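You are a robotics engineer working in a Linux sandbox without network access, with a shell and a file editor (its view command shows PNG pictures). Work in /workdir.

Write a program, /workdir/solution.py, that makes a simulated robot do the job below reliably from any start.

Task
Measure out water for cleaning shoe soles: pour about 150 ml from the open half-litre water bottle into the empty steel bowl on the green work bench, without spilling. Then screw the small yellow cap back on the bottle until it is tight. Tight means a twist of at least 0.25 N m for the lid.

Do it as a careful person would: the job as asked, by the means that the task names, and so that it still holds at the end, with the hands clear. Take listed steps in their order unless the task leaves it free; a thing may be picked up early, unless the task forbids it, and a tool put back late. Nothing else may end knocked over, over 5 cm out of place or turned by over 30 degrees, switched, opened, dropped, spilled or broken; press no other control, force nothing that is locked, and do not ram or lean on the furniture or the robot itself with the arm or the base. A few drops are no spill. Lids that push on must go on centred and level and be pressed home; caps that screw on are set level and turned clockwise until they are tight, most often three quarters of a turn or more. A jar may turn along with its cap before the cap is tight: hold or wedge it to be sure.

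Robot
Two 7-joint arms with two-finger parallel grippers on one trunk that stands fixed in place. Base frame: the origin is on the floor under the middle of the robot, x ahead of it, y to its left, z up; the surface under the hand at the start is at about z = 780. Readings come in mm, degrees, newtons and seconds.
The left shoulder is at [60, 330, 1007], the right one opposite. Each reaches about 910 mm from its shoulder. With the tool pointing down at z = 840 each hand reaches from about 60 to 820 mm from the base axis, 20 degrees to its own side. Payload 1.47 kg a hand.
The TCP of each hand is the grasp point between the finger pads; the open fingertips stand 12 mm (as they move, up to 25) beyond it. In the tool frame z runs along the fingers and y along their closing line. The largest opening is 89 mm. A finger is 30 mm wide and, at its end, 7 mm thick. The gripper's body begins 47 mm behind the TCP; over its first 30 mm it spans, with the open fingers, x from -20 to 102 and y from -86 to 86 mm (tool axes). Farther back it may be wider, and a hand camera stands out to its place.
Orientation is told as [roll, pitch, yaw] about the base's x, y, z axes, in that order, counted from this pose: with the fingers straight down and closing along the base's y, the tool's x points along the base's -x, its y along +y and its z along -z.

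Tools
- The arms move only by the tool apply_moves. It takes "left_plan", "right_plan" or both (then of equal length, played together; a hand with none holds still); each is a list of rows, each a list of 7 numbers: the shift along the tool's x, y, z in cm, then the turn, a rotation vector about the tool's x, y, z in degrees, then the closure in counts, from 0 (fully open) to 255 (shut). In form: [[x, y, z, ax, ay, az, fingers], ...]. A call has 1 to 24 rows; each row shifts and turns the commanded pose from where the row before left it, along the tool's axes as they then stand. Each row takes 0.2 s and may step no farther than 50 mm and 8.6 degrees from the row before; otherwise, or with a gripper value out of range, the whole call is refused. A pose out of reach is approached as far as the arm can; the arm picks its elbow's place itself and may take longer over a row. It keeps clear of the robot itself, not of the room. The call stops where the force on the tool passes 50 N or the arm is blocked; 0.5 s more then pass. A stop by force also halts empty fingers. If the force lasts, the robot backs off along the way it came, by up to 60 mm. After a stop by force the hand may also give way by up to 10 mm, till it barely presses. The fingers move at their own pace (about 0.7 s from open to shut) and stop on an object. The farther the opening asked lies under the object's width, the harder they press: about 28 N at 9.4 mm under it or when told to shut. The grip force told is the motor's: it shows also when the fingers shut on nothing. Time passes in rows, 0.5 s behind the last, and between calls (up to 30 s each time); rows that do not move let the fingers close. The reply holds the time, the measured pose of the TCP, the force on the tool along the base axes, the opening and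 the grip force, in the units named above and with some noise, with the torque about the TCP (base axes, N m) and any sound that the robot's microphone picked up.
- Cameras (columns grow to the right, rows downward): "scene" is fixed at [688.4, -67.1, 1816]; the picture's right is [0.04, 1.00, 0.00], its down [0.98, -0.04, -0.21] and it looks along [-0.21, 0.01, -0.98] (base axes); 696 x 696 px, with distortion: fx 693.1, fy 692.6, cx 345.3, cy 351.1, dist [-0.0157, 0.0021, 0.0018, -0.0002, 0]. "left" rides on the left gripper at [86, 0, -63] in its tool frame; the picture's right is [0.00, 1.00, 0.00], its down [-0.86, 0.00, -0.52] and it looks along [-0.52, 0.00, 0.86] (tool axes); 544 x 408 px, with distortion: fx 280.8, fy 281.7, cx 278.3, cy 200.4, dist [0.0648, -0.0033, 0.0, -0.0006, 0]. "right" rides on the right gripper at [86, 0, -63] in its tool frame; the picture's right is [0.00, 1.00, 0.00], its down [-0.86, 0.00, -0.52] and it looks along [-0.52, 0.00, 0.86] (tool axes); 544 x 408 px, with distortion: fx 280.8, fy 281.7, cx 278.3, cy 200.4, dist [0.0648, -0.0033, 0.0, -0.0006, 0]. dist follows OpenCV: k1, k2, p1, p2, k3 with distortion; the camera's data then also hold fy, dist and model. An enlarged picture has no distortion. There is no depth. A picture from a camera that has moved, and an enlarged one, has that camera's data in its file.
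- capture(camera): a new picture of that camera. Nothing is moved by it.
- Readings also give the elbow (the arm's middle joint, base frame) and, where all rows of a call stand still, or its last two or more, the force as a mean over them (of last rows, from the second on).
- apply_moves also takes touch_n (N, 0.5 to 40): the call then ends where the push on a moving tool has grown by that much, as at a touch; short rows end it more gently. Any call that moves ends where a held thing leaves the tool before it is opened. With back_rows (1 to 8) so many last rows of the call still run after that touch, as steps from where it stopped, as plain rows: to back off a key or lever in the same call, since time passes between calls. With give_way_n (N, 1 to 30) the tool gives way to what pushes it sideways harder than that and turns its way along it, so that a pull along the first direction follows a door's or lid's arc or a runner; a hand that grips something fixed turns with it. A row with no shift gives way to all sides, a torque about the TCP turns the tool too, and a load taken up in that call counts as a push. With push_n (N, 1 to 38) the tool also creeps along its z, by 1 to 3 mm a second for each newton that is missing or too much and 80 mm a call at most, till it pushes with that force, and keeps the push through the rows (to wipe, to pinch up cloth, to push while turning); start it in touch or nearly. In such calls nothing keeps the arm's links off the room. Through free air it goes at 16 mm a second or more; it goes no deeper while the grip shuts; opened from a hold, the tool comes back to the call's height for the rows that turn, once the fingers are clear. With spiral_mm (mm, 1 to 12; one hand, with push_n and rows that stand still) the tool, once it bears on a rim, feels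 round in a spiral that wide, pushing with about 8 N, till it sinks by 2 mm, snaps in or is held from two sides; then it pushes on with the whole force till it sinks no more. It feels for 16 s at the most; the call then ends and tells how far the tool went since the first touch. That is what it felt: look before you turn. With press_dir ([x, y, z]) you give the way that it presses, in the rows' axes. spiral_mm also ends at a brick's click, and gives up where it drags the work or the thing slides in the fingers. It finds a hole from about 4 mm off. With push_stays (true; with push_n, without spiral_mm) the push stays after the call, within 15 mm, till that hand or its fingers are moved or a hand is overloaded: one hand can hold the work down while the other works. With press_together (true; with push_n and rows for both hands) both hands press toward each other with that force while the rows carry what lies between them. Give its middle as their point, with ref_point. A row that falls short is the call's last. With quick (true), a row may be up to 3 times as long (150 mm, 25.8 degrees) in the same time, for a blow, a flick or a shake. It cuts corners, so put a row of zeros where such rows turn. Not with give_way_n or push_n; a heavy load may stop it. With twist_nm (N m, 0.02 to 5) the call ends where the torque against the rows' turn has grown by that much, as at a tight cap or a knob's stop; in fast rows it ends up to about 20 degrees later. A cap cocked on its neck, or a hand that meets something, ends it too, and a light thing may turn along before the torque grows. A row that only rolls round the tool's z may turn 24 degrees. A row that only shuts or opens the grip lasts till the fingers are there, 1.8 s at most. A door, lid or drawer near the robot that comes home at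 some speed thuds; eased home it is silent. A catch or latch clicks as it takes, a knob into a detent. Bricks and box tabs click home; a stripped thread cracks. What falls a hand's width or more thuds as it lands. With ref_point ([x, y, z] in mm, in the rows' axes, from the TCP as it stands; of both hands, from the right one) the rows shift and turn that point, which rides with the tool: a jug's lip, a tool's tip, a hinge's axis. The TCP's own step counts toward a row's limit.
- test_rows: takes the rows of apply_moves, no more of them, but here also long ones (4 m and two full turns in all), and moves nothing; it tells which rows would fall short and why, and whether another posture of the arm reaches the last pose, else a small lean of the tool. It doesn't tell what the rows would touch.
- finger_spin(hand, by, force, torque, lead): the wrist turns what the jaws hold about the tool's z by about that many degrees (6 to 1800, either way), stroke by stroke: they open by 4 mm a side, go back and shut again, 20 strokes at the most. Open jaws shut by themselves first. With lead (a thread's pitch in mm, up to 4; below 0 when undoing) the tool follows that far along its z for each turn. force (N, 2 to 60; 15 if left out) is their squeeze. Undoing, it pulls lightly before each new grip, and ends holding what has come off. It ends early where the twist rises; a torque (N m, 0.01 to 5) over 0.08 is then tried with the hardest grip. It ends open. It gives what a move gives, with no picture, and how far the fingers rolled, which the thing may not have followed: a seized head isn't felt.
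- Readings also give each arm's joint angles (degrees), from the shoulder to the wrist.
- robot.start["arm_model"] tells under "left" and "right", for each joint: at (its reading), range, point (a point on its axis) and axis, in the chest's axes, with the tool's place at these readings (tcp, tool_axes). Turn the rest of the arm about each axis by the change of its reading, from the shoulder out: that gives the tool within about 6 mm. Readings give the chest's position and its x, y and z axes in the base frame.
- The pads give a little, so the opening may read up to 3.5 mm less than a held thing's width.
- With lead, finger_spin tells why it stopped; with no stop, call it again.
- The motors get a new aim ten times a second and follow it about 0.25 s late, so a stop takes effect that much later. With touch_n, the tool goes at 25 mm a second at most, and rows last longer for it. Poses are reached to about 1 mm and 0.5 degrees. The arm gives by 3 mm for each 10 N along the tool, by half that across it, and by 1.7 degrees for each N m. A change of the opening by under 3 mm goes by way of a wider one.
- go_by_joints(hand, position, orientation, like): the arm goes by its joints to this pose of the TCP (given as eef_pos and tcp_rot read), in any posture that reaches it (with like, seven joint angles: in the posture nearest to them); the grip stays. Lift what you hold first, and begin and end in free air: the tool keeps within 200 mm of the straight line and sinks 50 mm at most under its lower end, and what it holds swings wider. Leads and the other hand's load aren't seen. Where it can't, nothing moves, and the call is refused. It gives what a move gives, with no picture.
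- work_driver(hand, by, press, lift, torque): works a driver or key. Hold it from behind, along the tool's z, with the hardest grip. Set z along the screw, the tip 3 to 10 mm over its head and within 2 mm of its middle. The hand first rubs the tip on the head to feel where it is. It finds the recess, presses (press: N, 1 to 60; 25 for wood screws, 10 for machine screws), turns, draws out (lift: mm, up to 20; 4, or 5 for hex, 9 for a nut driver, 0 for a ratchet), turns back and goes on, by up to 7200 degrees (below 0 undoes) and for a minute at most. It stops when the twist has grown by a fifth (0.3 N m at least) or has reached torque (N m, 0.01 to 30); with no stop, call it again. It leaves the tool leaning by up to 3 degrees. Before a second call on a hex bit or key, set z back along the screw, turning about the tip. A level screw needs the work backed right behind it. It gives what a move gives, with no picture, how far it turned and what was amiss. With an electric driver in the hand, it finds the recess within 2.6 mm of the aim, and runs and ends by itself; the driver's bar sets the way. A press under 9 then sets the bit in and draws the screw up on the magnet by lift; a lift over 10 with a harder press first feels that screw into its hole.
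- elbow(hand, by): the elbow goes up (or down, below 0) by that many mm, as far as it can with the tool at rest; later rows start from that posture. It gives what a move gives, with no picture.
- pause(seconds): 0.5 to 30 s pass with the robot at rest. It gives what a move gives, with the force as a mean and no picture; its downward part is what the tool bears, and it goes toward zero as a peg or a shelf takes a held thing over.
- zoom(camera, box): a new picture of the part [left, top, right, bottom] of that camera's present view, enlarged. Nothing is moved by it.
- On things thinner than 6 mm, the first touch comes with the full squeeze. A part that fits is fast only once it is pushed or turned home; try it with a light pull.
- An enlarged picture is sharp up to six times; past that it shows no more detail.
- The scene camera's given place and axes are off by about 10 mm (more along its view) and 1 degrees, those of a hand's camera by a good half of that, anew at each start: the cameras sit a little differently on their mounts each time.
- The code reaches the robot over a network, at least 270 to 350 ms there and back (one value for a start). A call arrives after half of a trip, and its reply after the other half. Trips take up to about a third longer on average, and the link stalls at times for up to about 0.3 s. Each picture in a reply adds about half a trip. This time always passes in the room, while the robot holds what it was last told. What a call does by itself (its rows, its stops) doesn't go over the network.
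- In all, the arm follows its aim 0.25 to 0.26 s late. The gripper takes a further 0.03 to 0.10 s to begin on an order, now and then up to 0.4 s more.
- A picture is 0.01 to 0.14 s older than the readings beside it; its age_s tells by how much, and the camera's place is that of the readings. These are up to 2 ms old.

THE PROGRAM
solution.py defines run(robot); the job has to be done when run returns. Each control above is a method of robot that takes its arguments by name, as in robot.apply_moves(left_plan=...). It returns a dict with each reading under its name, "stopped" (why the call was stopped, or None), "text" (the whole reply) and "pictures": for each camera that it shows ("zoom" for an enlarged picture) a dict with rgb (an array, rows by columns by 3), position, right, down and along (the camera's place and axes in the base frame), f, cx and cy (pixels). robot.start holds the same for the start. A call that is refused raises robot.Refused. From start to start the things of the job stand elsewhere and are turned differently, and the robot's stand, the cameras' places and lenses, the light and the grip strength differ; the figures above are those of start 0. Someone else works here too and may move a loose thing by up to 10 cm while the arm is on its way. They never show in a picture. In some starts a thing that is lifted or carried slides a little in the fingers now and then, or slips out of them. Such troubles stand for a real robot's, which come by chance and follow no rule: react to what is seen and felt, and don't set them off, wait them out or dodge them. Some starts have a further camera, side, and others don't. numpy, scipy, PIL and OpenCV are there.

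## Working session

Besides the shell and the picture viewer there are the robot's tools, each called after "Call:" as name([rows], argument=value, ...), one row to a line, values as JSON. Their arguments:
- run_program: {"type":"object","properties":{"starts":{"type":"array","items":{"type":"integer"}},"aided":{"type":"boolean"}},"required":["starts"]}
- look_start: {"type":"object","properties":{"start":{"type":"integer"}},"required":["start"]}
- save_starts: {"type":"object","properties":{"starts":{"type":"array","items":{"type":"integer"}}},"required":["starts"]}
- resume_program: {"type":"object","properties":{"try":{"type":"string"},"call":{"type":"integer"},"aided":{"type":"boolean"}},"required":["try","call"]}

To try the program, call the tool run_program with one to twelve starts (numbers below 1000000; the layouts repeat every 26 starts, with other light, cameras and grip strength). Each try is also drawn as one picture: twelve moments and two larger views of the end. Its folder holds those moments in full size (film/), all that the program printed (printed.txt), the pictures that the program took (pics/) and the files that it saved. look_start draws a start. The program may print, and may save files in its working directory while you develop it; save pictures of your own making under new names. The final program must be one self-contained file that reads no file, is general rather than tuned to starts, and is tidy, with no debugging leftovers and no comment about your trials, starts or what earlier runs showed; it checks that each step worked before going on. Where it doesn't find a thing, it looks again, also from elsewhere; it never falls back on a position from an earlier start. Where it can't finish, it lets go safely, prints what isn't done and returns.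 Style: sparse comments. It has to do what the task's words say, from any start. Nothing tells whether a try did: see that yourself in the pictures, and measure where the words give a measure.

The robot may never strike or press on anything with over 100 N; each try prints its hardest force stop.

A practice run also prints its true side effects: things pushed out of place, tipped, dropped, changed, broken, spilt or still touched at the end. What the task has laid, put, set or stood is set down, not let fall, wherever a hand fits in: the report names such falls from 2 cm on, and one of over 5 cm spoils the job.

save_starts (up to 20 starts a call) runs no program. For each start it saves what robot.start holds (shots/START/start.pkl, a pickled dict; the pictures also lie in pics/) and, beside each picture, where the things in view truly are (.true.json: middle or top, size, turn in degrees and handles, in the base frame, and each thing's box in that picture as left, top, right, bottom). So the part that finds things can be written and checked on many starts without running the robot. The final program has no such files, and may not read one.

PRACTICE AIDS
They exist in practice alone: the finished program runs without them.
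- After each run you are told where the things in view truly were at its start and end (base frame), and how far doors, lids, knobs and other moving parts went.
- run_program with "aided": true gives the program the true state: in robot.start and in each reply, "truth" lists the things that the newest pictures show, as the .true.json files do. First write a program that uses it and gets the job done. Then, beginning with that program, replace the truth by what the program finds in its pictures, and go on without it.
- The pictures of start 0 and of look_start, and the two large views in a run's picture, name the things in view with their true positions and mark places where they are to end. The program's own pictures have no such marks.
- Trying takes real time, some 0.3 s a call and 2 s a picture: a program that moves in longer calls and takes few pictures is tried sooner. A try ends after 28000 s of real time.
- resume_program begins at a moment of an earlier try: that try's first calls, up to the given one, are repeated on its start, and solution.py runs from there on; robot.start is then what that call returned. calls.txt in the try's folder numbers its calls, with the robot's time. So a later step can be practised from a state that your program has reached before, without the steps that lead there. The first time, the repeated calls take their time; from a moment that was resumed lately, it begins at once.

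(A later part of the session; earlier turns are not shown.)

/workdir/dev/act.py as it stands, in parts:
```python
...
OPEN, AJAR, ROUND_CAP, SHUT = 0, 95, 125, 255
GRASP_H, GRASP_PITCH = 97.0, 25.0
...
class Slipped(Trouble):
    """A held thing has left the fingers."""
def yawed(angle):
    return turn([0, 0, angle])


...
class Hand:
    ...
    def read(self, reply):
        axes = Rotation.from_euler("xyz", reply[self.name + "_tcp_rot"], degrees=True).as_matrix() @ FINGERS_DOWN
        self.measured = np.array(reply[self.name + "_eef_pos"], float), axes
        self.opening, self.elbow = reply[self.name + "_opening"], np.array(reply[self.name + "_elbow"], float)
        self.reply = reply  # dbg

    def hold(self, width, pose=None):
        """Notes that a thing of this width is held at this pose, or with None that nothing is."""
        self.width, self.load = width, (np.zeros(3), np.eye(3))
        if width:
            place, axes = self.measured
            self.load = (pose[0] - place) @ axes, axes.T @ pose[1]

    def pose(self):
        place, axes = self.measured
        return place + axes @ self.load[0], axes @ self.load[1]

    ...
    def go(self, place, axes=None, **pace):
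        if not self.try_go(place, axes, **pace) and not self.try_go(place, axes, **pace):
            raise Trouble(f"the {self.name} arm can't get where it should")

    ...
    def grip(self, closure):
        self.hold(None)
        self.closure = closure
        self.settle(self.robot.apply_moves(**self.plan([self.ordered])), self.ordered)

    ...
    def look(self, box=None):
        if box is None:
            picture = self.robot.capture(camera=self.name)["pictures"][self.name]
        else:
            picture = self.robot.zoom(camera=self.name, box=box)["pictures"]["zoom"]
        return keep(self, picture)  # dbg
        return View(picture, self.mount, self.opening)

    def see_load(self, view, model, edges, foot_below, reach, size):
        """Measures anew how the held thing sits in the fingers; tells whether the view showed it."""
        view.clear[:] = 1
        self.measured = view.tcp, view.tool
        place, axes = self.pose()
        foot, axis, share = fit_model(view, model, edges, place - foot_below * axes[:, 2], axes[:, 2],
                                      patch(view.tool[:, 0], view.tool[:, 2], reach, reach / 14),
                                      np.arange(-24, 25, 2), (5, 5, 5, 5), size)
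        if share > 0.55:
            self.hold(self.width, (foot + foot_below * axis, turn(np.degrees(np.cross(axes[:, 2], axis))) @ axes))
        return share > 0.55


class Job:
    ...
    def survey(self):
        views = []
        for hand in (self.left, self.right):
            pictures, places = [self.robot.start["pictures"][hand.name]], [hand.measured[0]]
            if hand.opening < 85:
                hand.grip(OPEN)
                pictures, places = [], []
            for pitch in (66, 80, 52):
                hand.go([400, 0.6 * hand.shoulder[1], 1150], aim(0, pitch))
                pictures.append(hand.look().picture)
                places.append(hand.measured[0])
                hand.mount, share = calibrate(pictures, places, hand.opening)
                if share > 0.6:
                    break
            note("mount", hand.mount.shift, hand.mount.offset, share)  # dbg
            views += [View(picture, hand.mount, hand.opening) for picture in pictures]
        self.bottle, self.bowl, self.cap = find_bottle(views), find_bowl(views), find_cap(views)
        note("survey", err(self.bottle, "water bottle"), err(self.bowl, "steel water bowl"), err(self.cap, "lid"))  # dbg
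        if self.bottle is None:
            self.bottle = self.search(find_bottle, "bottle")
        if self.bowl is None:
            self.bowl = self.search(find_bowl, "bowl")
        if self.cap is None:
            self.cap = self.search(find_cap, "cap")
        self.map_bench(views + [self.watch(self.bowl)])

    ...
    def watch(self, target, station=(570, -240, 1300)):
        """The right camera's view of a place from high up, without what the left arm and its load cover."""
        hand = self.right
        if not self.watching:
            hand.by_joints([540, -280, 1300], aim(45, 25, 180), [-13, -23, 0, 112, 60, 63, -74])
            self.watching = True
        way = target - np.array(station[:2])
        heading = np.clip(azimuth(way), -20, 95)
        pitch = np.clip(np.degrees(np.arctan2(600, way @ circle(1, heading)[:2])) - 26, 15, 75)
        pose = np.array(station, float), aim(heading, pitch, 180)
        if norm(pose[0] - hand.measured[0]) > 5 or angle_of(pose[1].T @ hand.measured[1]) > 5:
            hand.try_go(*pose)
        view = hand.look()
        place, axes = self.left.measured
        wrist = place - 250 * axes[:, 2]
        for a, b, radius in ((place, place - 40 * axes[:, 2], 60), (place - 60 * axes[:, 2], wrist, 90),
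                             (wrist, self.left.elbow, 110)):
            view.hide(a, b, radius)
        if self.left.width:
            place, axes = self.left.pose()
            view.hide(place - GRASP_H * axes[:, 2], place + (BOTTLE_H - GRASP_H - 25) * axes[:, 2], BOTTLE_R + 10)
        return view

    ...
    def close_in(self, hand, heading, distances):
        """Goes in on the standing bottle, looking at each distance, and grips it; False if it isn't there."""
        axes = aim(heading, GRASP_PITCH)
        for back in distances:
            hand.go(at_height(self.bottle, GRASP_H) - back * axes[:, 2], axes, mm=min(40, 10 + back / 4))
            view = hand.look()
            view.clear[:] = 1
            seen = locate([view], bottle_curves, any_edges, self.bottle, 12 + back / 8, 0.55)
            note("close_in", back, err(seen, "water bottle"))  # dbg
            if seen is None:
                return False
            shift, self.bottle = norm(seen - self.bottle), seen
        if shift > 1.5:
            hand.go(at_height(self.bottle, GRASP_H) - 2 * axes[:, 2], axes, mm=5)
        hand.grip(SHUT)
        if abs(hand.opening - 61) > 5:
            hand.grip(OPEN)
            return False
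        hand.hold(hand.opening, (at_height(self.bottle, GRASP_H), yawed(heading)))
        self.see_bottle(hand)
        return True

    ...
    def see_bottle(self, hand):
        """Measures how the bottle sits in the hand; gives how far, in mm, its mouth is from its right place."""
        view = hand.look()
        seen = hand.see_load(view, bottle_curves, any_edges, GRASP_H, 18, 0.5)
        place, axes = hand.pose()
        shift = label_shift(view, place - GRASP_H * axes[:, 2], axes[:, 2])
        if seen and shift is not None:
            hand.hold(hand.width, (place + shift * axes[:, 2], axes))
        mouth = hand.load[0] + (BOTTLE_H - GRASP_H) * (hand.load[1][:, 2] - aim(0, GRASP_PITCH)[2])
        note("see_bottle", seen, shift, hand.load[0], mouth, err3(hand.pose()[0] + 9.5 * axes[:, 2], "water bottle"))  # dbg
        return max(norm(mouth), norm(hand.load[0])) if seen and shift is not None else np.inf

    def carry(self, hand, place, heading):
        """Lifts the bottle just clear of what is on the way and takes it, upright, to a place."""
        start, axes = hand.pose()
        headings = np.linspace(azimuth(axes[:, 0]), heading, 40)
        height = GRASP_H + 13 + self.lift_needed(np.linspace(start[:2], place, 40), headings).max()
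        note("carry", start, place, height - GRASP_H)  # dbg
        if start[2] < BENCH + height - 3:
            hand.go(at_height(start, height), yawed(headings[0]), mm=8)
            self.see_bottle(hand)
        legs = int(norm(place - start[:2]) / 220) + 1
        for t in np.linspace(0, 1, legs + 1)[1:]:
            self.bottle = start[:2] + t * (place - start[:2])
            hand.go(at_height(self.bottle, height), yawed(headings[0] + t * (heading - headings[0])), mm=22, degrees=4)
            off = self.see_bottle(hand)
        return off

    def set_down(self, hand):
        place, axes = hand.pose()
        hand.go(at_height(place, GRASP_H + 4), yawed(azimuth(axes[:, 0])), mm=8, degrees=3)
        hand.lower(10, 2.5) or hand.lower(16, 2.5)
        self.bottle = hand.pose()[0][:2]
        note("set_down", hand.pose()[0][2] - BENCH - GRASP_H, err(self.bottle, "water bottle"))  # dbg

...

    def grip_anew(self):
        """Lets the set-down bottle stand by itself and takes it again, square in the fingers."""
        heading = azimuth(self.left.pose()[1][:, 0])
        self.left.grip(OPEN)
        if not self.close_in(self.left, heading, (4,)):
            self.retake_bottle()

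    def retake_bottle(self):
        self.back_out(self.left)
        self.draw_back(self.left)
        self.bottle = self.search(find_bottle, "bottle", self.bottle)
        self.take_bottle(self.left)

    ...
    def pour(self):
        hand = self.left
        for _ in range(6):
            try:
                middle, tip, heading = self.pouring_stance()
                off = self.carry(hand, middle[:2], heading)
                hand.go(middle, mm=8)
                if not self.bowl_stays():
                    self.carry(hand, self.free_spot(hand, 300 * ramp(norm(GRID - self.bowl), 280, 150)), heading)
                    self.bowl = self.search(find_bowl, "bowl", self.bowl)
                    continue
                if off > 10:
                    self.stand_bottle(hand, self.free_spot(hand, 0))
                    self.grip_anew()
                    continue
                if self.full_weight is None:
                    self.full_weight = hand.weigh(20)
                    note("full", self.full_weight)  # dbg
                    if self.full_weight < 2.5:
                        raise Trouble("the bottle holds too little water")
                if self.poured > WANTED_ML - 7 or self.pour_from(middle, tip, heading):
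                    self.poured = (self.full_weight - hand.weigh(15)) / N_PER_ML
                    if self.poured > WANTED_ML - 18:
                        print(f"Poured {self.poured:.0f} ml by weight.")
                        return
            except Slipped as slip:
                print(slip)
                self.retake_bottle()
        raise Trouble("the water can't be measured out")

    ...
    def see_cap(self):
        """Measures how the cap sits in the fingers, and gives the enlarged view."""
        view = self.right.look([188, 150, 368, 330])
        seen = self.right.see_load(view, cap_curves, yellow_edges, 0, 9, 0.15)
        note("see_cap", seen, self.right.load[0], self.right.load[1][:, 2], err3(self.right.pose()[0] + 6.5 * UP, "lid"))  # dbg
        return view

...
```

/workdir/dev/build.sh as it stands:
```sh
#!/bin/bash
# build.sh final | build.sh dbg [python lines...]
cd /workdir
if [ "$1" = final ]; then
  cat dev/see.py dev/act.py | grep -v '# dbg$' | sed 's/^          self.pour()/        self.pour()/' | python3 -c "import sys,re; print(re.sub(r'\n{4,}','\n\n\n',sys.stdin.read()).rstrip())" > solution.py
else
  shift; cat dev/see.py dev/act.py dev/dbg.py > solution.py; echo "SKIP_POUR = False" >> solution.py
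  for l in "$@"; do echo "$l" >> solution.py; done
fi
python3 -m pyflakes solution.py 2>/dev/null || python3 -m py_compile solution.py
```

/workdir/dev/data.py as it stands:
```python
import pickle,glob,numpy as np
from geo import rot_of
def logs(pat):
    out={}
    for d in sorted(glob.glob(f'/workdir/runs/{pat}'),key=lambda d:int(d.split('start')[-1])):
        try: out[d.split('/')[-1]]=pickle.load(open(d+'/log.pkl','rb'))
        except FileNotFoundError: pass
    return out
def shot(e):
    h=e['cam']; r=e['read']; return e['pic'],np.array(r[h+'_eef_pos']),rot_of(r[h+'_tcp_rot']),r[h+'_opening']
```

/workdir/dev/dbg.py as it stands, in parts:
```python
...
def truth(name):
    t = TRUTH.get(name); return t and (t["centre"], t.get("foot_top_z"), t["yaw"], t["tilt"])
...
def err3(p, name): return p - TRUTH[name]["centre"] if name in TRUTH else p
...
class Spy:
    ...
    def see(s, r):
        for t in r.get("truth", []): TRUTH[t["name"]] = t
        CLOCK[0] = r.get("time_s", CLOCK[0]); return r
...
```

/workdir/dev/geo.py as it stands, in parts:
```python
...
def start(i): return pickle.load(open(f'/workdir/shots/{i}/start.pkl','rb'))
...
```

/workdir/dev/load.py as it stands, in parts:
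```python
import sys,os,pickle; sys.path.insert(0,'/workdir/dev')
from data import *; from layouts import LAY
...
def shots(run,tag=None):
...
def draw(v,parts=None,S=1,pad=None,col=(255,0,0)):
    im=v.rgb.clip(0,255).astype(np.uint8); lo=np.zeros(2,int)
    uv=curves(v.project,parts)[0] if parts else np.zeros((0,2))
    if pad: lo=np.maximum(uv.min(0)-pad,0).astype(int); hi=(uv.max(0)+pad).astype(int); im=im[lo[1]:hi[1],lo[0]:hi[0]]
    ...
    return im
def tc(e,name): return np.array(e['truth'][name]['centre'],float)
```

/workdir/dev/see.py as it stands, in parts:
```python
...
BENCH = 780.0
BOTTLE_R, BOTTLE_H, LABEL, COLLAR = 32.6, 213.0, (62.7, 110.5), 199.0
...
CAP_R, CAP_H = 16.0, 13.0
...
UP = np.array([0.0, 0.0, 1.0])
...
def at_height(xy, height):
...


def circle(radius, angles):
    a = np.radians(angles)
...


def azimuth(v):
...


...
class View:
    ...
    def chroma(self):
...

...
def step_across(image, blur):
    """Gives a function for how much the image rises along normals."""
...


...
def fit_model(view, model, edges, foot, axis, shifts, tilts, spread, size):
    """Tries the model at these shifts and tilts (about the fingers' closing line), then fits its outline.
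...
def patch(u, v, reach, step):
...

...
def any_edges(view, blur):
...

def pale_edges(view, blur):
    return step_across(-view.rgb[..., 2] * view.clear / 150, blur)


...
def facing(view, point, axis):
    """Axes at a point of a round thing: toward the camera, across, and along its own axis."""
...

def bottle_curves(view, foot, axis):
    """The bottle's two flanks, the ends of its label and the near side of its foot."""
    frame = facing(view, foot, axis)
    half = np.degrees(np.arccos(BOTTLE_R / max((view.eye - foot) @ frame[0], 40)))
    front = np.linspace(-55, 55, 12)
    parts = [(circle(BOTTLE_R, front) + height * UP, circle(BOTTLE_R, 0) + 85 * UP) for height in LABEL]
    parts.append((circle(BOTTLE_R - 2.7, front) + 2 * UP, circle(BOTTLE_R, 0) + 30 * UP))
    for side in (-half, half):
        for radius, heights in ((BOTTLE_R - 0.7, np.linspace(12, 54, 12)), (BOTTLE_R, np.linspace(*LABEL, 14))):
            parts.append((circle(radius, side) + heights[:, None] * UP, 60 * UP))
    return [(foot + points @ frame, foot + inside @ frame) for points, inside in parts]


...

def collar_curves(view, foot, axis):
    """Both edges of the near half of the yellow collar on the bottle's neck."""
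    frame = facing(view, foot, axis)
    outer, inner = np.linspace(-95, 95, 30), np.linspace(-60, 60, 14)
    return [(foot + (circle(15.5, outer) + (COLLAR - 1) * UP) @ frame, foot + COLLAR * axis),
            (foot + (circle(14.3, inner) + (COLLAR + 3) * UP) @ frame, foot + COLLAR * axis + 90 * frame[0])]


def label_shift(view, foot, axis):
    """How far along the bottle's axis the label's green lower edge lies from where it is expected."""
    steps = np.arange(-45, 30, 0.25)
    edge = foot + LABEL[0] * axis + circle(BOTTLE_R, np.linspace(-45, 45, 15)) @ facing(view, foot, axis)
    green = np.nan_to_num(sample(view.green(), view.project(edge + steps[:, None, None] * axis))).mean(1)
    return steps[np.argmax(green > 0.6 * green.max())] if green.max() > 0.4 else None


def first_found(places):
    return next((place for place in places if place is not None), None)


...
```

View /workdir/view/s.jpg

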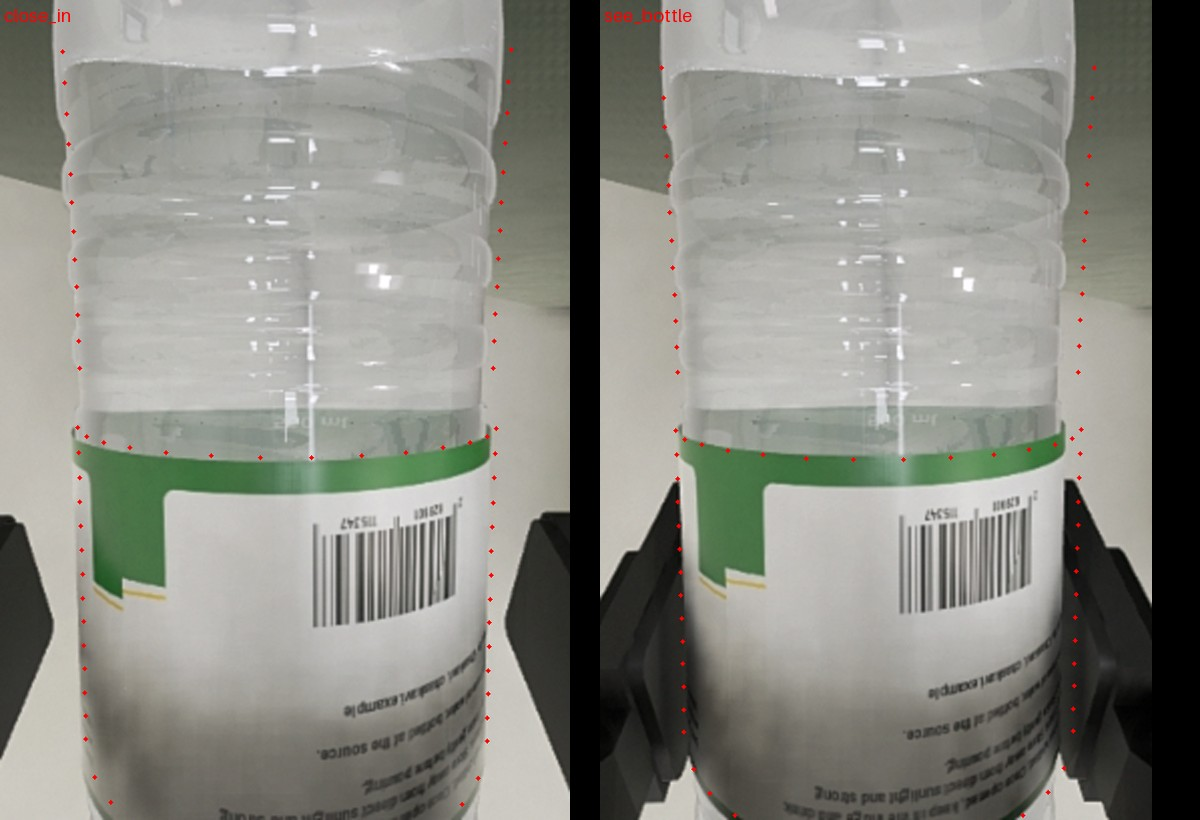

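```bash
cd /workdir
python3 - <<'E'
s=open('dev/see.py').read()
a=s.index('def bottle_curves'); b=s.index('def collar_curves')
s=s[:a]+'''def bottle_curves(view, foot, axis, squeeze=1.0):
    """The bottle's two flanks, the ends of its label and the near side of its foot."""
    frame = facing(view, foot, axis)
    half = np.degrees(np.arccos(BOTTLE_R / max((view.eye - foot) @ frame[0], 40)))
    front = np.linspace(-55, 55, 14)
    parts = [(circle(BOTTLE_R, front) + height * UP, circle(BOTTLE_R, 0) + 85 * UP) for height in LABEL]
    parts.append((circle(BOTTLE_R - 2.7, front) + 2 * UP, circle(BOTTLE_R, 0) + 30 * UP))
    ribs = np.array([9, 12, 15, 18, 27.5, 29.5, 38.5, 40.5, 49.5, 51.5])
    for side in (-half, half):
        for radius, heights in ((BOTTLE_R - 0.6, ribs), (BOTTLE_R, np.linspace(LABEL[0] + 2, LABEL[1] - 2, 12))):
            parts.append((circle(radius, side) + heights[:, None] * UP, 60 * UP))
    frame[1] *= squeeze
    return [(foot + points @ frame, foot + inside @ frame) for points, inside in parts]


def gripped_bottle_curves(view, foot, axis):
    return bottle_curves(view, foot, axis, (view.opening + 1) / (2 * BOTTLE_R))


def cap_curves(view, foot, axis):
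    """The near arc of the cap's lower end and the far arc of its rounded upper end."""
    frame = facing(view, foot, axis)
    arc = np.linspace(-80, 80, 22)
    parts = circle(CAP_R - 0.4, arc), circle(CAP_R - 1.25, arc + 180) + (CAP_H - 0.3) * UP
    return [(foot + points @ frame, foot + axis * CAP_H / 2) for points in parts]


'''+s[b:]
a=s.index('def label_shift'); b=s.index('def first_found')
s=s[:a]+s[b:]
s=s.replace('''def pale_edges''','''def label_edges(view, blur):
    """Any edge at the flanks of a bottle upright in the picture, but only a green one across it."""
    flank, across = any_edges(view, blur), step_across(0.6 * view.chroma()[0], blur)
    return lambda uv, n: np.where(abs(n[..., 0]) > 0.9, flank(uv, n), across(uv, n))


def pale_edges''')
open('dev/see.py','w').write(s)
s=open('dev/act.py').read()
s=s.replace('''        view = hand.look()
        seen = hand.see_load(view, bottle_curves, any_edges, GRASP_H, 18, 0.5)
        place, axes = hand.pose()
        shift = label_shift(view, place - GRASP_H * axes[:, 2], axes[:, 2])
        if seen and shift is not None:
            hand.hold(hand.width, (place + shift * axes[:, 2], axes))
''','''        seen = hand.see_load(hand.look(), gripped_bottle_curves, label_edges, GRASP_H, 18, 0.4)
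''').replace('''seen, shift, hand.load[0], mouth, err3(hand.pose()[0] + 9.5 * axes[:, 2], "water bottle"))''','''seen, hand.load[0], mouth, err3(hand.pose()[0] + 9.5 * hand.pose()[1][:, 2], "water bottle"), np.degrees(np.arccos(hand.pose()[1][2, 2])), (truth("water bottle") or [0])[-1])''').replace("if seen and shift is not None else","if seen else")
s=s.replace("[188, 150, 368, 330]","[170, 165, 386, 327]")
open('dev/act.py','w').write(s)
E
cat > dev/t_held.py <<'E'
import sys; sys.path.insert(0,'/workdir/dev')
from load import *
import time
np.set_printoptions(precision=1)
for e in shots(sys.argv[1],sys.argv[2]):
    v=e['v']; v.clear[:]=1; t0=time.time()
    if e['tag']=='see_bottle':
        t=e['truth']['water bottle']; ax=v.tool@np.array([-np.cos(np.radians(25)),0,-np.sin(np.radians(25))]); 
        foot,axis,s=fit_model(v,gripped_bottle_curves,label_edges,v.tcp-97*ax,ax,patch(v.tool[:,0],v.tool[:,2],18,18/14),np.arange(-24,25,2),(5,5,5,5),.4)
        c=foot+106.5*axis
    else:
        t=e['truth']['lid']
        foot,axis,s=fit_model(v,cap_curves,yellow_edges,v.tcp+27*v.tool[:,2],UP,patch(v.tool[:,0],v.tool[:,2],9,9/14),np.arange(-24,25,2),(5,5,5,5),.15); c=foot+6.7*axis
    print(e['run'][4:],'err',(c-t['centre'])@v.tool,'in hand',(c-v.tcp)@v.tool,'ang',round(np.degrees(np.arctan2(axis@v.tool[:,0],-axis@v.tool[:,2])),1),'tilt',round(np.degrees(np.arccos(axis[2])),1),t['tilt'],round(s,2))
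E
python3 dev/t_held.py '010*' see_bottle;  python3 dev/t_held.py '010*' see_cap; python3 dev/t_find.py | tail -12
```

```text
start0 err [ 1.3 -0.1 -1.1] in hand [-7.6  0.1 -1.7] ang -65.5 tilt 0.1 0 0.74
start0 err [ 1.1  0.6 -1.4] in hand [-7.5  0.1 -1.8] ang -65.5 tilt 0.6 1 0.72
start0 err [ 1.2  0.4 -1.1] in hand [-7.7  0.1 -1.5] ang -65.6 tilt 1.0 1 0.7
start0 err [ 0.2  0.6 -1.5] in hand [-6.7  0.  -2.8] ang -65.1 tilt nan 0 0.8
start18 err [-0.4  0.5 -2.8] in hand [-8.4  0.6 -3.5] ang -64.0 tilt 1.1 0 0.53
start18 err [ 0.5  0.3 -2.8] in hand [5.3 0.8 2.5] ang -64.4 tilt 1.0 0 0.72
start18 err [ 0.6  0.4 -2.7] in hand [5.6 0.6 2.5] ang -64.2 tilt nan 0 0.83
start18 err [ 1.2 -0.5 -1.1] in hand [-7.6 -0.5 -1.8] ang -66.0 tilt 0.8 1 0.72
start18 err [ 1.1 -0.9 -1.1] in hand [-7.6 -0.5 -1.8] ang -65.9 tilt 1.2 1 0.72
start18 err [ 1.  -1.1 -1.9] in hand [-7.5 -0.5 -2.7] ang -65.3 tilt 3.1 3 0.7
start18 err [ 1.3 -0.7 -2. ] in hand [-7.5 -0.4 -2.6] ang -65.4 tilt 0.6 1 0.73
start18 err [ 0.6 -0.9 -0.6] in hand [-7.6 -0.5 -1.7] ang -66.0 tilt 0.9 1 0.77
start18 err [ 0.4 -0.7 -0.2] in hand [-8.  -0.7 -0.5] ang -66.7 tilt 2.5 4 0.56
start18 err [ 0.4 -1.2  2.8] in hand [-8.9 -0.6  1.6] ang -67.7 tilt 2.4 0 0.52
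start8 err [ 0.   0.4 -0.4] in hand [-8.6  0.4 -0.7] ang -65.7 tilt 0.6 0 0.8
start8 err [ 0.9  0.3 -2.2] in hand [2.8 0.4 5.3] ang -67.3 tilt 0.4 0 0.77
start8 err [ 0.6  0.5 -0.3] in hand [2.8 0.4 6.7] ang -68.3 tilt 0.4 0 0.7
start8 err [ 1.2  0.8 -0.7] in hand [2.8 0.4 6.7] ang -68.4 tilt nan 1 0.72
start8 err [ 1.2  0.3 -0.7] in hand [2.7 0.4 6.6] ang -68.3 tilt nan 0 0.73
start8 err [ 0.6  0.8 -2.5] in hand [4.9 0.4 4.9] ang -67.4 tilt 0.4 0 0.86
start8 err [ 0.8  0.6 -1.2] in hand [-7.5  0.6 -1.4] ang -66.0 tilt 1.0 0 0.62
start0 err [0.1 0.  0.3] in hand [-0.9  0.1 20.6] ang -1.6 tilt 0.2 1 1.0
start0 err [-0.8  0.3  0. ] in hand [-1.3  0.2 20.9] ang -0.7 tilt 0.7 0 0.95
start0 err [-0.3  0.6  0.4] in hand [-1.4  0.2 21. ] ang -0.7 tilt 2.1 2 0.95
start0 err [-0.  -0.1  0.8] in hand [-1.5  0.2 21. ] ang -0.8 tilt 1.6 1 0.93
start0 err [-0.2  0.4 -0.1] in hand [-1.4  0.2 21. ] ang -0.6 tilt 1.4 1 0.95
start0 err [-0.5 -0.3  0.3] in hand [-1.4  0.2 20.9] ang -0.9 tilt 1.9 1 0.95
start0 err [-0.7  0.5  0.7] in hand [-1.4  0.2 21. ] ang -0.5 tilt 1.2 1 0.89
start0 err [-0.1  0.3  1. ] in hand [-1.4  0.2 21. ] ang -0.1 tilt 1.1 1 0.95
start0 err [-0.4  0.1  0.3] in hand [-1.3  0.1 20.8] ang -1.0 tilt 2.6 2 0.95
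start0 err [-0.6  0.3  0.8] in hand [-1.5  0.1 21.1] ang -0.5 tilt 1.4 1 0.91
start18 err [-0.7  1.  -0.2] in hand [-1.3  0.5 21.5] ang 6.1 tilt 0.2 0 0.98
start18 err [-0.9  0.5  0.8] in hand [-2.   0.6 22.1] ang 6.6 tilt 0.6 1 0.93
start18 err [-0.8  0.5 -0. ] in hand [-2.   0.6 22.1] ang 6.3 tilt 2.3 3 0.95
start18 err [-1.4  0.4  0.4] in hand [-2.2  0.6 22.3] ang 6.5 tilt 1.2 2 0.93
start8 err [-0.1 -0.2  0.5] in hand [-0.2 -0.  20.9] ang 0.3 tilt 0.2 0 0.98
start8 err [-0.4 -0.4  0.7] in hand [-0.8 -0.  21.4] ang 0.2 tilt 1.3 1 0.93
start8 err [-1.2  0.4  0.8] in hand [-0.7 -0.  21.3] ang 0.4 tilt 1.1 1 0.93
start8 err [-0.5  0.3  0.6] in hand [-0.8 -0.  21.5] ang 0.6 tilt 1.4 2 0.91
start8 err [-0.5 -0.   0.6] in hand [-0.8 -0.  21.4] ang 0.1 tilt 1.9 2 0.93
start8 err [-0.6 -0.5  0.9] in hand [-0.8 -0.  21.4] ang 0.4 tilt 1.2 1 0.93
start8 err [-0.8  0.1  0.6] in hand [-0.8 -0.  21.4] ang 0.5 tilt 1.1 1 0.91
start8 err [-0.5  0.3  1. ] in hand [-0.7 -0.  21.4] ang 0.6 tilt 1.4 2 0.93
start8 err [-0.2 -0.1 -0.1] in hand [-0.7 -0.  21.3] ang 0.3 tilt 2.1 2 0.93
start8 err [-0.9 -0.7  0.5] in hand [-0.9 -0.  21.5] ang 0.5 tilt 1.3 2 0.93
0  [ 1.4 -0.8] [0.91]                   [ 0.7 -0. ] [0.88]                   [-0.   0.2] [0.8]                   
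1  [-1.3  0.2] [0.79]                   [ 0.2 -0.2] [0.9]                    [0.6 0.1] [0.88]                    
2  [3.7 0.2] [0.91]                     [-0.1 -0.1] [0.96]                   [-0.5  0.1] [1.]                    
4  [-1.7  0.4] [0.87]                   [-0.8 -0.3] [0.99]                   [-0.7 -0. ] [1.]                    
5  [ 0.3 -0.3] [0.92]                   [0.7 0. ] [0.96]                     [0.4 0.1] [0.94]                    
6  [-2.5  3.5] [0.84]                   [0.5 1.5] [0.81]                     [0.2 1.6] [0.75]                    
7  [ 2.4 -2.5] [0.96]                   [-0.2 -1. ] [0.93]                   [-0.2 -1. ] [0.94]                  
17 [ 2.9 -0.8] [0.88]                   [ 0.6 -0.6] [0.95]                   [ 0.6 -0.3] [0.97]                  
18 [ 0.3 -0.6] [0.94]                   [-0.7 -0.5] [0.87]                   [-0.6 -0.8] [0.86]                  
20 [-0.1  0.3] [0.96]                   [-0.4  0.1] [1.]                     [-0.4  0.1] [1.]                    
21 [-0.8 -0.5] [0.95]                   [-0.2 -0.2] [0.89]                   [-0.2 -0. ] [0.92]                  
23 [-0.6  0.1] [0.86]                   [-0.7 -0.5] [0.92]                   [-0.7 -0.8] [0.92]                  /workdir/dev/t_held.py:14: RuntimeWarning: invalid value encountered in arccos
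  print(e['run'][4:],'err',(c-t['centre'])@v.tool,'in hand',(c-v.tcp)@v.tool,'ang',round(np.degrees(np.arctan2(axis@v.tool[:,0],-axis@v.tool[:,2])),1),'tilt',round(np.degrees(np.arccos(axis[2])),1),t['tilt'],round(s,2))
```

```bash
cd /workdir; python3 - <<'E'
s=open('dev/see.py').read()
s=s.replace("circle(CAP_R - 0.4, arc), circle(CAP_R - 1.25, arc + 180)","circle(CAP_R - 0.5, arc), circle(CAP_R - 1.35, arc + 180)")
open('dev/see.py','w').write(s)
s=open('dev/act.py').read()
s=s.replace('''        foot, axis, share = fit_model(view, model, edges, place - foot_below * axes[:, 2], axes[:, 2],
                                      patch(view.tool[:, 0], view.tool[:, 2], reach, reach / 14),
                                      np.arange(-24, 25, 2), (5, 5, 5, 5), size)
        if share > 0.55:''','''        shifts = patch(view.tool[:, 0], view.tool[:, 2], reach, reach / 14)
        shifts = np.concatenate([shifts + side * view.tool[:, 1] for side in (-0.7, 0, 0.7)])
        foot, axis, share = fit_model(view, model, edges, place - foot_below * axes[:, 2], axes[:, 2], shifts,
                                      np.arange(-24, 25, 3), (3, 3, 3, 3), size)
        if share > 0.5:''').replace("return share > 0.55","return share > 0.5").replace("GRASP_H, 18, 0.4)","GRASP_H, 21, 0.55)")
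s=s.replace('''        if start[2] < BENCH + height - 3:
            hand.go(at_height(start, height), yawed(headings[0]), mm=8)
            self.see_bottle(hand)
''','''        for regrips in range(3):
            hand.go(at_height(hand.pose()[0], height), yawed(headings[0]), mm=8)
            if self.see_bottle(hand) < 10 or start[2] > BENCH + GRASP_H + 5 or regrips == 2:
                break
            self.set_down(hand)
            self.grip_anew(hand)
''')
s=s.replace('''    def grip_anew(self):
        """Lets the set-down bottle stand by itself and takes it again, square in the fingers."""
        heading = azimuth(self.left.pose()[1][:, 0])
        self.left.grip(OPEN)
        if not self.close_in(self.left, heading, (4,)):
            self.retake_bottle()
''','''    def grip_anew(self, hand):
        """Lets the set-down bottle stand by itself and takes it again, square in the fingers."""
        heading = azimuth(hand.pose()[1][:, 0])
        hand.grip(OPEN)
        if not self.close_in(hand, heading, (4,)):
            raise Slipped("the bottle isn't between the fingers")
''').replace("self.grip_anew()","self.grip_anew(self.left)")
s=s.replace("np.degrees(np.arccos(hand.pose()[1][2, 2])), (truth","np.degrees(np.arccos(min(1, hand.pose()[1][2, 2]))), (truth")
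s=s.replace('self.right.load[0], self.right.load[1][:, 2], err3','self.right.load[0], 57.3 * self.right.load[1][:2, 2], err3')
open('dev/act.py','w').write(s)
s=open('dev/t_held.py').read()
s=s.replace("patch(v.tool[:,0],v.tool[:,2],18,18/14),np.arange(-24,25,2),(5,5,5,5),.4)","np.concatenate([patch(v.tool[:,0],v.tool[:,2],21,1.5)+d*v.tool[:,1] for d in(-.7,0,.7)]),np.arange(-24,25,3),(3,3,3,3),.55)").replace("np.arccos(axis[2])","np.arccos(min(1,axis[2]))")
open('dev/t_held.py','w').write(s)
E
python3 dev/t_held.py '010*' see_bottle | cut -c1-100 | sed -n '5p;13,15p;21p'; dev/build.sh dbg "SKIP_POUR = True"
```

```text
start18 err [-0.5  0.8  0.4] in hand [-8.5  0.9 -0.3] ang -66.8 tilt 1.7 0 0.51
start18 err [ 0.4 -0.7 -0. ] in hand [-8.  -0.7 -0.4] ang -66.8 tilt 2.4 4 0.58
start18 err [ 1.  -1.2 -0.3] in hand [-8.2 -0.5 -1.5] ang -65.8 tilt 0.3 0 0.66
start8 err [-0.1  0.4  0.1] in hand [-8.7  0.4 -0.2] ang -66.0 tilt 0.9 0 0.75
start8 err [ 0.7  0.7 -0.6] in hand [-7.7  0.7 -0.7] ang -66.5 tilt 1.5 0 0.64
```

Call:
run_program(starts=[41,42,43,44,45,46], aided=true)

```text
start 41: the program ran to its end; ended at 132 s after 70 calls; force stops 0; side effects: none; picture: runs/011_start41/film.png
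truly, at the start (base frame, mm): water bottle middle [694.0, -12.0, 886.0], turned 103.0 degrees; steel water bowl middle [718.0, 250.0, 813.0], turned -26.0 degrees
truly, at the end (base frame, mm): water bottle middle [613.0, 1.0, 886.0], turned 100.0 degrees; steel water bowl middle [718.0, 250.0, 813.0], turned -26.0 degrees; lid middle [613.0, 1.0, 990.0], turned 20.0 degrees; sole brush middle [900.0, -171.0, 797.0], turned -70.0 degrees
truly, parts that move: right bench drawer slides from 0 (shut) to 330 (open) mm: 0 at the start, 0 to 0 on the way, 0 at the end; right small cupboard door turns from 0 (shut) to 112 (open) degrees: 0 at the start, 0 to 0 on the way, 0 at the end

start 42: the program ran to its end; ended at 124 s after 68 calls; force stops 0; side effects: none; picture: runs/011_start42/film.png
truly, at the start (base frame, mm): water bottle middle [694.0, 107.0, 886.0], turned -93.0 degrees; steel water bowl middle [834.0, 335.0, 813.0], turned 73.0 degrees
truly, at the end (base frame, mm): water bottle middle [667.0, -271.0, 886.0], turned -113.0 degrees; steel water bowl middle [834.0, 335.0, 813.0], turned 73.0 degrees; lid middle [667.0, -271.0, 990.0], turned -3.0 degrees; sole brush middle [913.0, -280.0, 797.0], turned -70.0 degrees; right bench drawer middle [806.0, -87.0, 662.0], slid to 0.0 (shut 0.0, open 330.0)
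truly, parts that move: right bench drawer slides from 0 (shut) to 330 (open) mm: 0 at the start, 0 to 0 on the way, 0 at the end; middle bench drawer slides from 0 (shut) to 330 (open) mm: 0 at the start, 0 to 0 on the way, 0 at the end

start 43: the program ran to its end; ended at 128 s after 67 calls; force stops 0; side effects: none; picture: runs/011_start43/film.png
truly, at the start (base frame, mm): water bottle middle [781.0, 141.0, 886.0], turned 79.0 degrees; steel water bowl middle [926.0, 388.0, 813.0], turned -75.0 degrees
truly, at the end (base frame, mm): water bottle middle [645.0, -275.0, 886.0], turned 40.0 degrees; steel water bowl middle [926.0, 388.0, 813.0], turned -75.0 degrees; lid middle [645.0, -275.0, 990.0], turned -10.0 degrees; sole brush middle [900.0, -130.0, 797.0], turned -70.0 degrees
truly, parts that move: right bench drawer slides from 0 (shut) to 330 (open) mm: 0 at the start, 0 to 0 on the way, 0 at the end; middle bench drawer slides from 0 (shut) to 330 (open) mm: 0 at the start, 0 to 0 on the way, 0 at the end; right small cupboard door turns from 0 (shut) to 112 (open) degrees: 0 at the start, 0 to 0 on the way, 0 at the end; left small cupboard door turns from 0 (shut) to 112 (open) degrees: 0 at the start, 0 to 0 on the way, 0 at the end

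start 44: the program ran to its end; ended at 226 s after 139 calls; force stops 0; side effects: none; picture: runs/011_start44/film.png
truly, at the start (base frame, mm): water bottle middle [852.0, -118.0, 886.0], turned 97.0 degrees; steel water bowl middle [747.0, 332.0, 813.0], turned 88.0 degrees
truly, at the end (base frame, mm): water bottle middle [668.0, -272.0, 886.0], turned 100.0 degrees; steel water bowl middle [747.0, 332.0, 813.0], turned 88.0 degrees; lid middle [668.0, -272.0, 990.0], turned -9.0 degrees; sole brush middle [950.0, -134.0, 797.0], turned -70.0 degrees
truly, parts that move: right bench drawer slides from 0 (shut) to 330 (open) mm: 0 at the start, 0 to 0 on the way, 0 at the end; right small cupboard door turns from 0 (shut) to 112 (open) degrees: 0 at the start, 0 to 0 on the way, 0 at the end

start 45: the program ran to its end; ended at 121 s after 62 calls; force stops 0; side effects: none; picture: runs/011_start45/film.png
truly, at the start (base frame, mm): water bottle middle [701.0, -175.0, 886.0], turned -3.0 degrees; steel water bowl middle [496.0, 241.0, 813.0], turned 180.0 degrees; lid middle [420.0, -280.0, 786.0], turned -90.0 degrees; right small cupboard door middle [824.0, -119.0, 1002.0], turned to 0.0 degrees (shut 0.0, open 112.0)
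truly, at the end (base frame, mm): water bottle middle [637.0, -204.0, 886.0], turned -17.0 degrees; steel water bowl middle [496.0, 241.0, 813.0], turned 180.0 degrees; lid middle [637.0, -204.0, 990.0], turned 2.0 degrees; right small cupboard door middle [824.0, -119.0, 1002.0], turned to 0.0 degrees (shut 0.0, open 112.0); sole brush middle [784.0, -380.0, 797.0], turned -70.0 degrees; left small cupboard door middle [824.0, 159.0, 1002.0], turned to 0.0 degrees (shut 0.0, open 112.0)
truly, parts that move: right small cupboard door turns from 0 (shut) to 112 (open) degrees: 0 at the start, 0 to 0 on the way, 0 at the end; left small cupboard door turns from 0 (shut) to 112 (open) degrees: 0 at the start, 0 to 0 on the way, 0 at the end

start 46: the program ran to its end; ended at 135 s after 86 calls; force stops 0; side effects: bottle/cap is still touched; picture: runs/011_start46/film.png
truly, at the start (base frame, mm): water bottle middle [903.0, 99.0, 886.0], turned -10.0 degrees; steel water bowl middle [738.0, 362.0, 813.0], turned -82.0 degrees
truly, at the end (base frame, mm): water bottle middle [588.0, -321.0, 886.0], turned -47.0 degrees; steel water bowl middle [738.0, 362.0, 813.0], turned -82.0 degrees; lid middle [587.0, -322.0, 1031.0], turned -107.0 degrees; sole brush middle [850.0, -147.0, 797.0], turned -70.0 degrees; right bench drawer middle [706.0, -37.0, 662.0], slid to 0.0 (shut 0.0, open 330.0)
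truly, parts that move: right bench drawer slides from 0 (shut) to 330 (open) mm: 0 at the start, 0 to 0 on the way, 0 at the end; right small cupboard door turns from 0 (shut) to 112 (open) degrees: 0 at the start, 0 to 0 on the way, 0 at the end; left small cupboard door turns from 0 (shut) to 112 (open) degrees: 0 at the start, 0 to 0 on the way, 0 at the end
Not done: screwing the cap on, because the cap won't go on.
```

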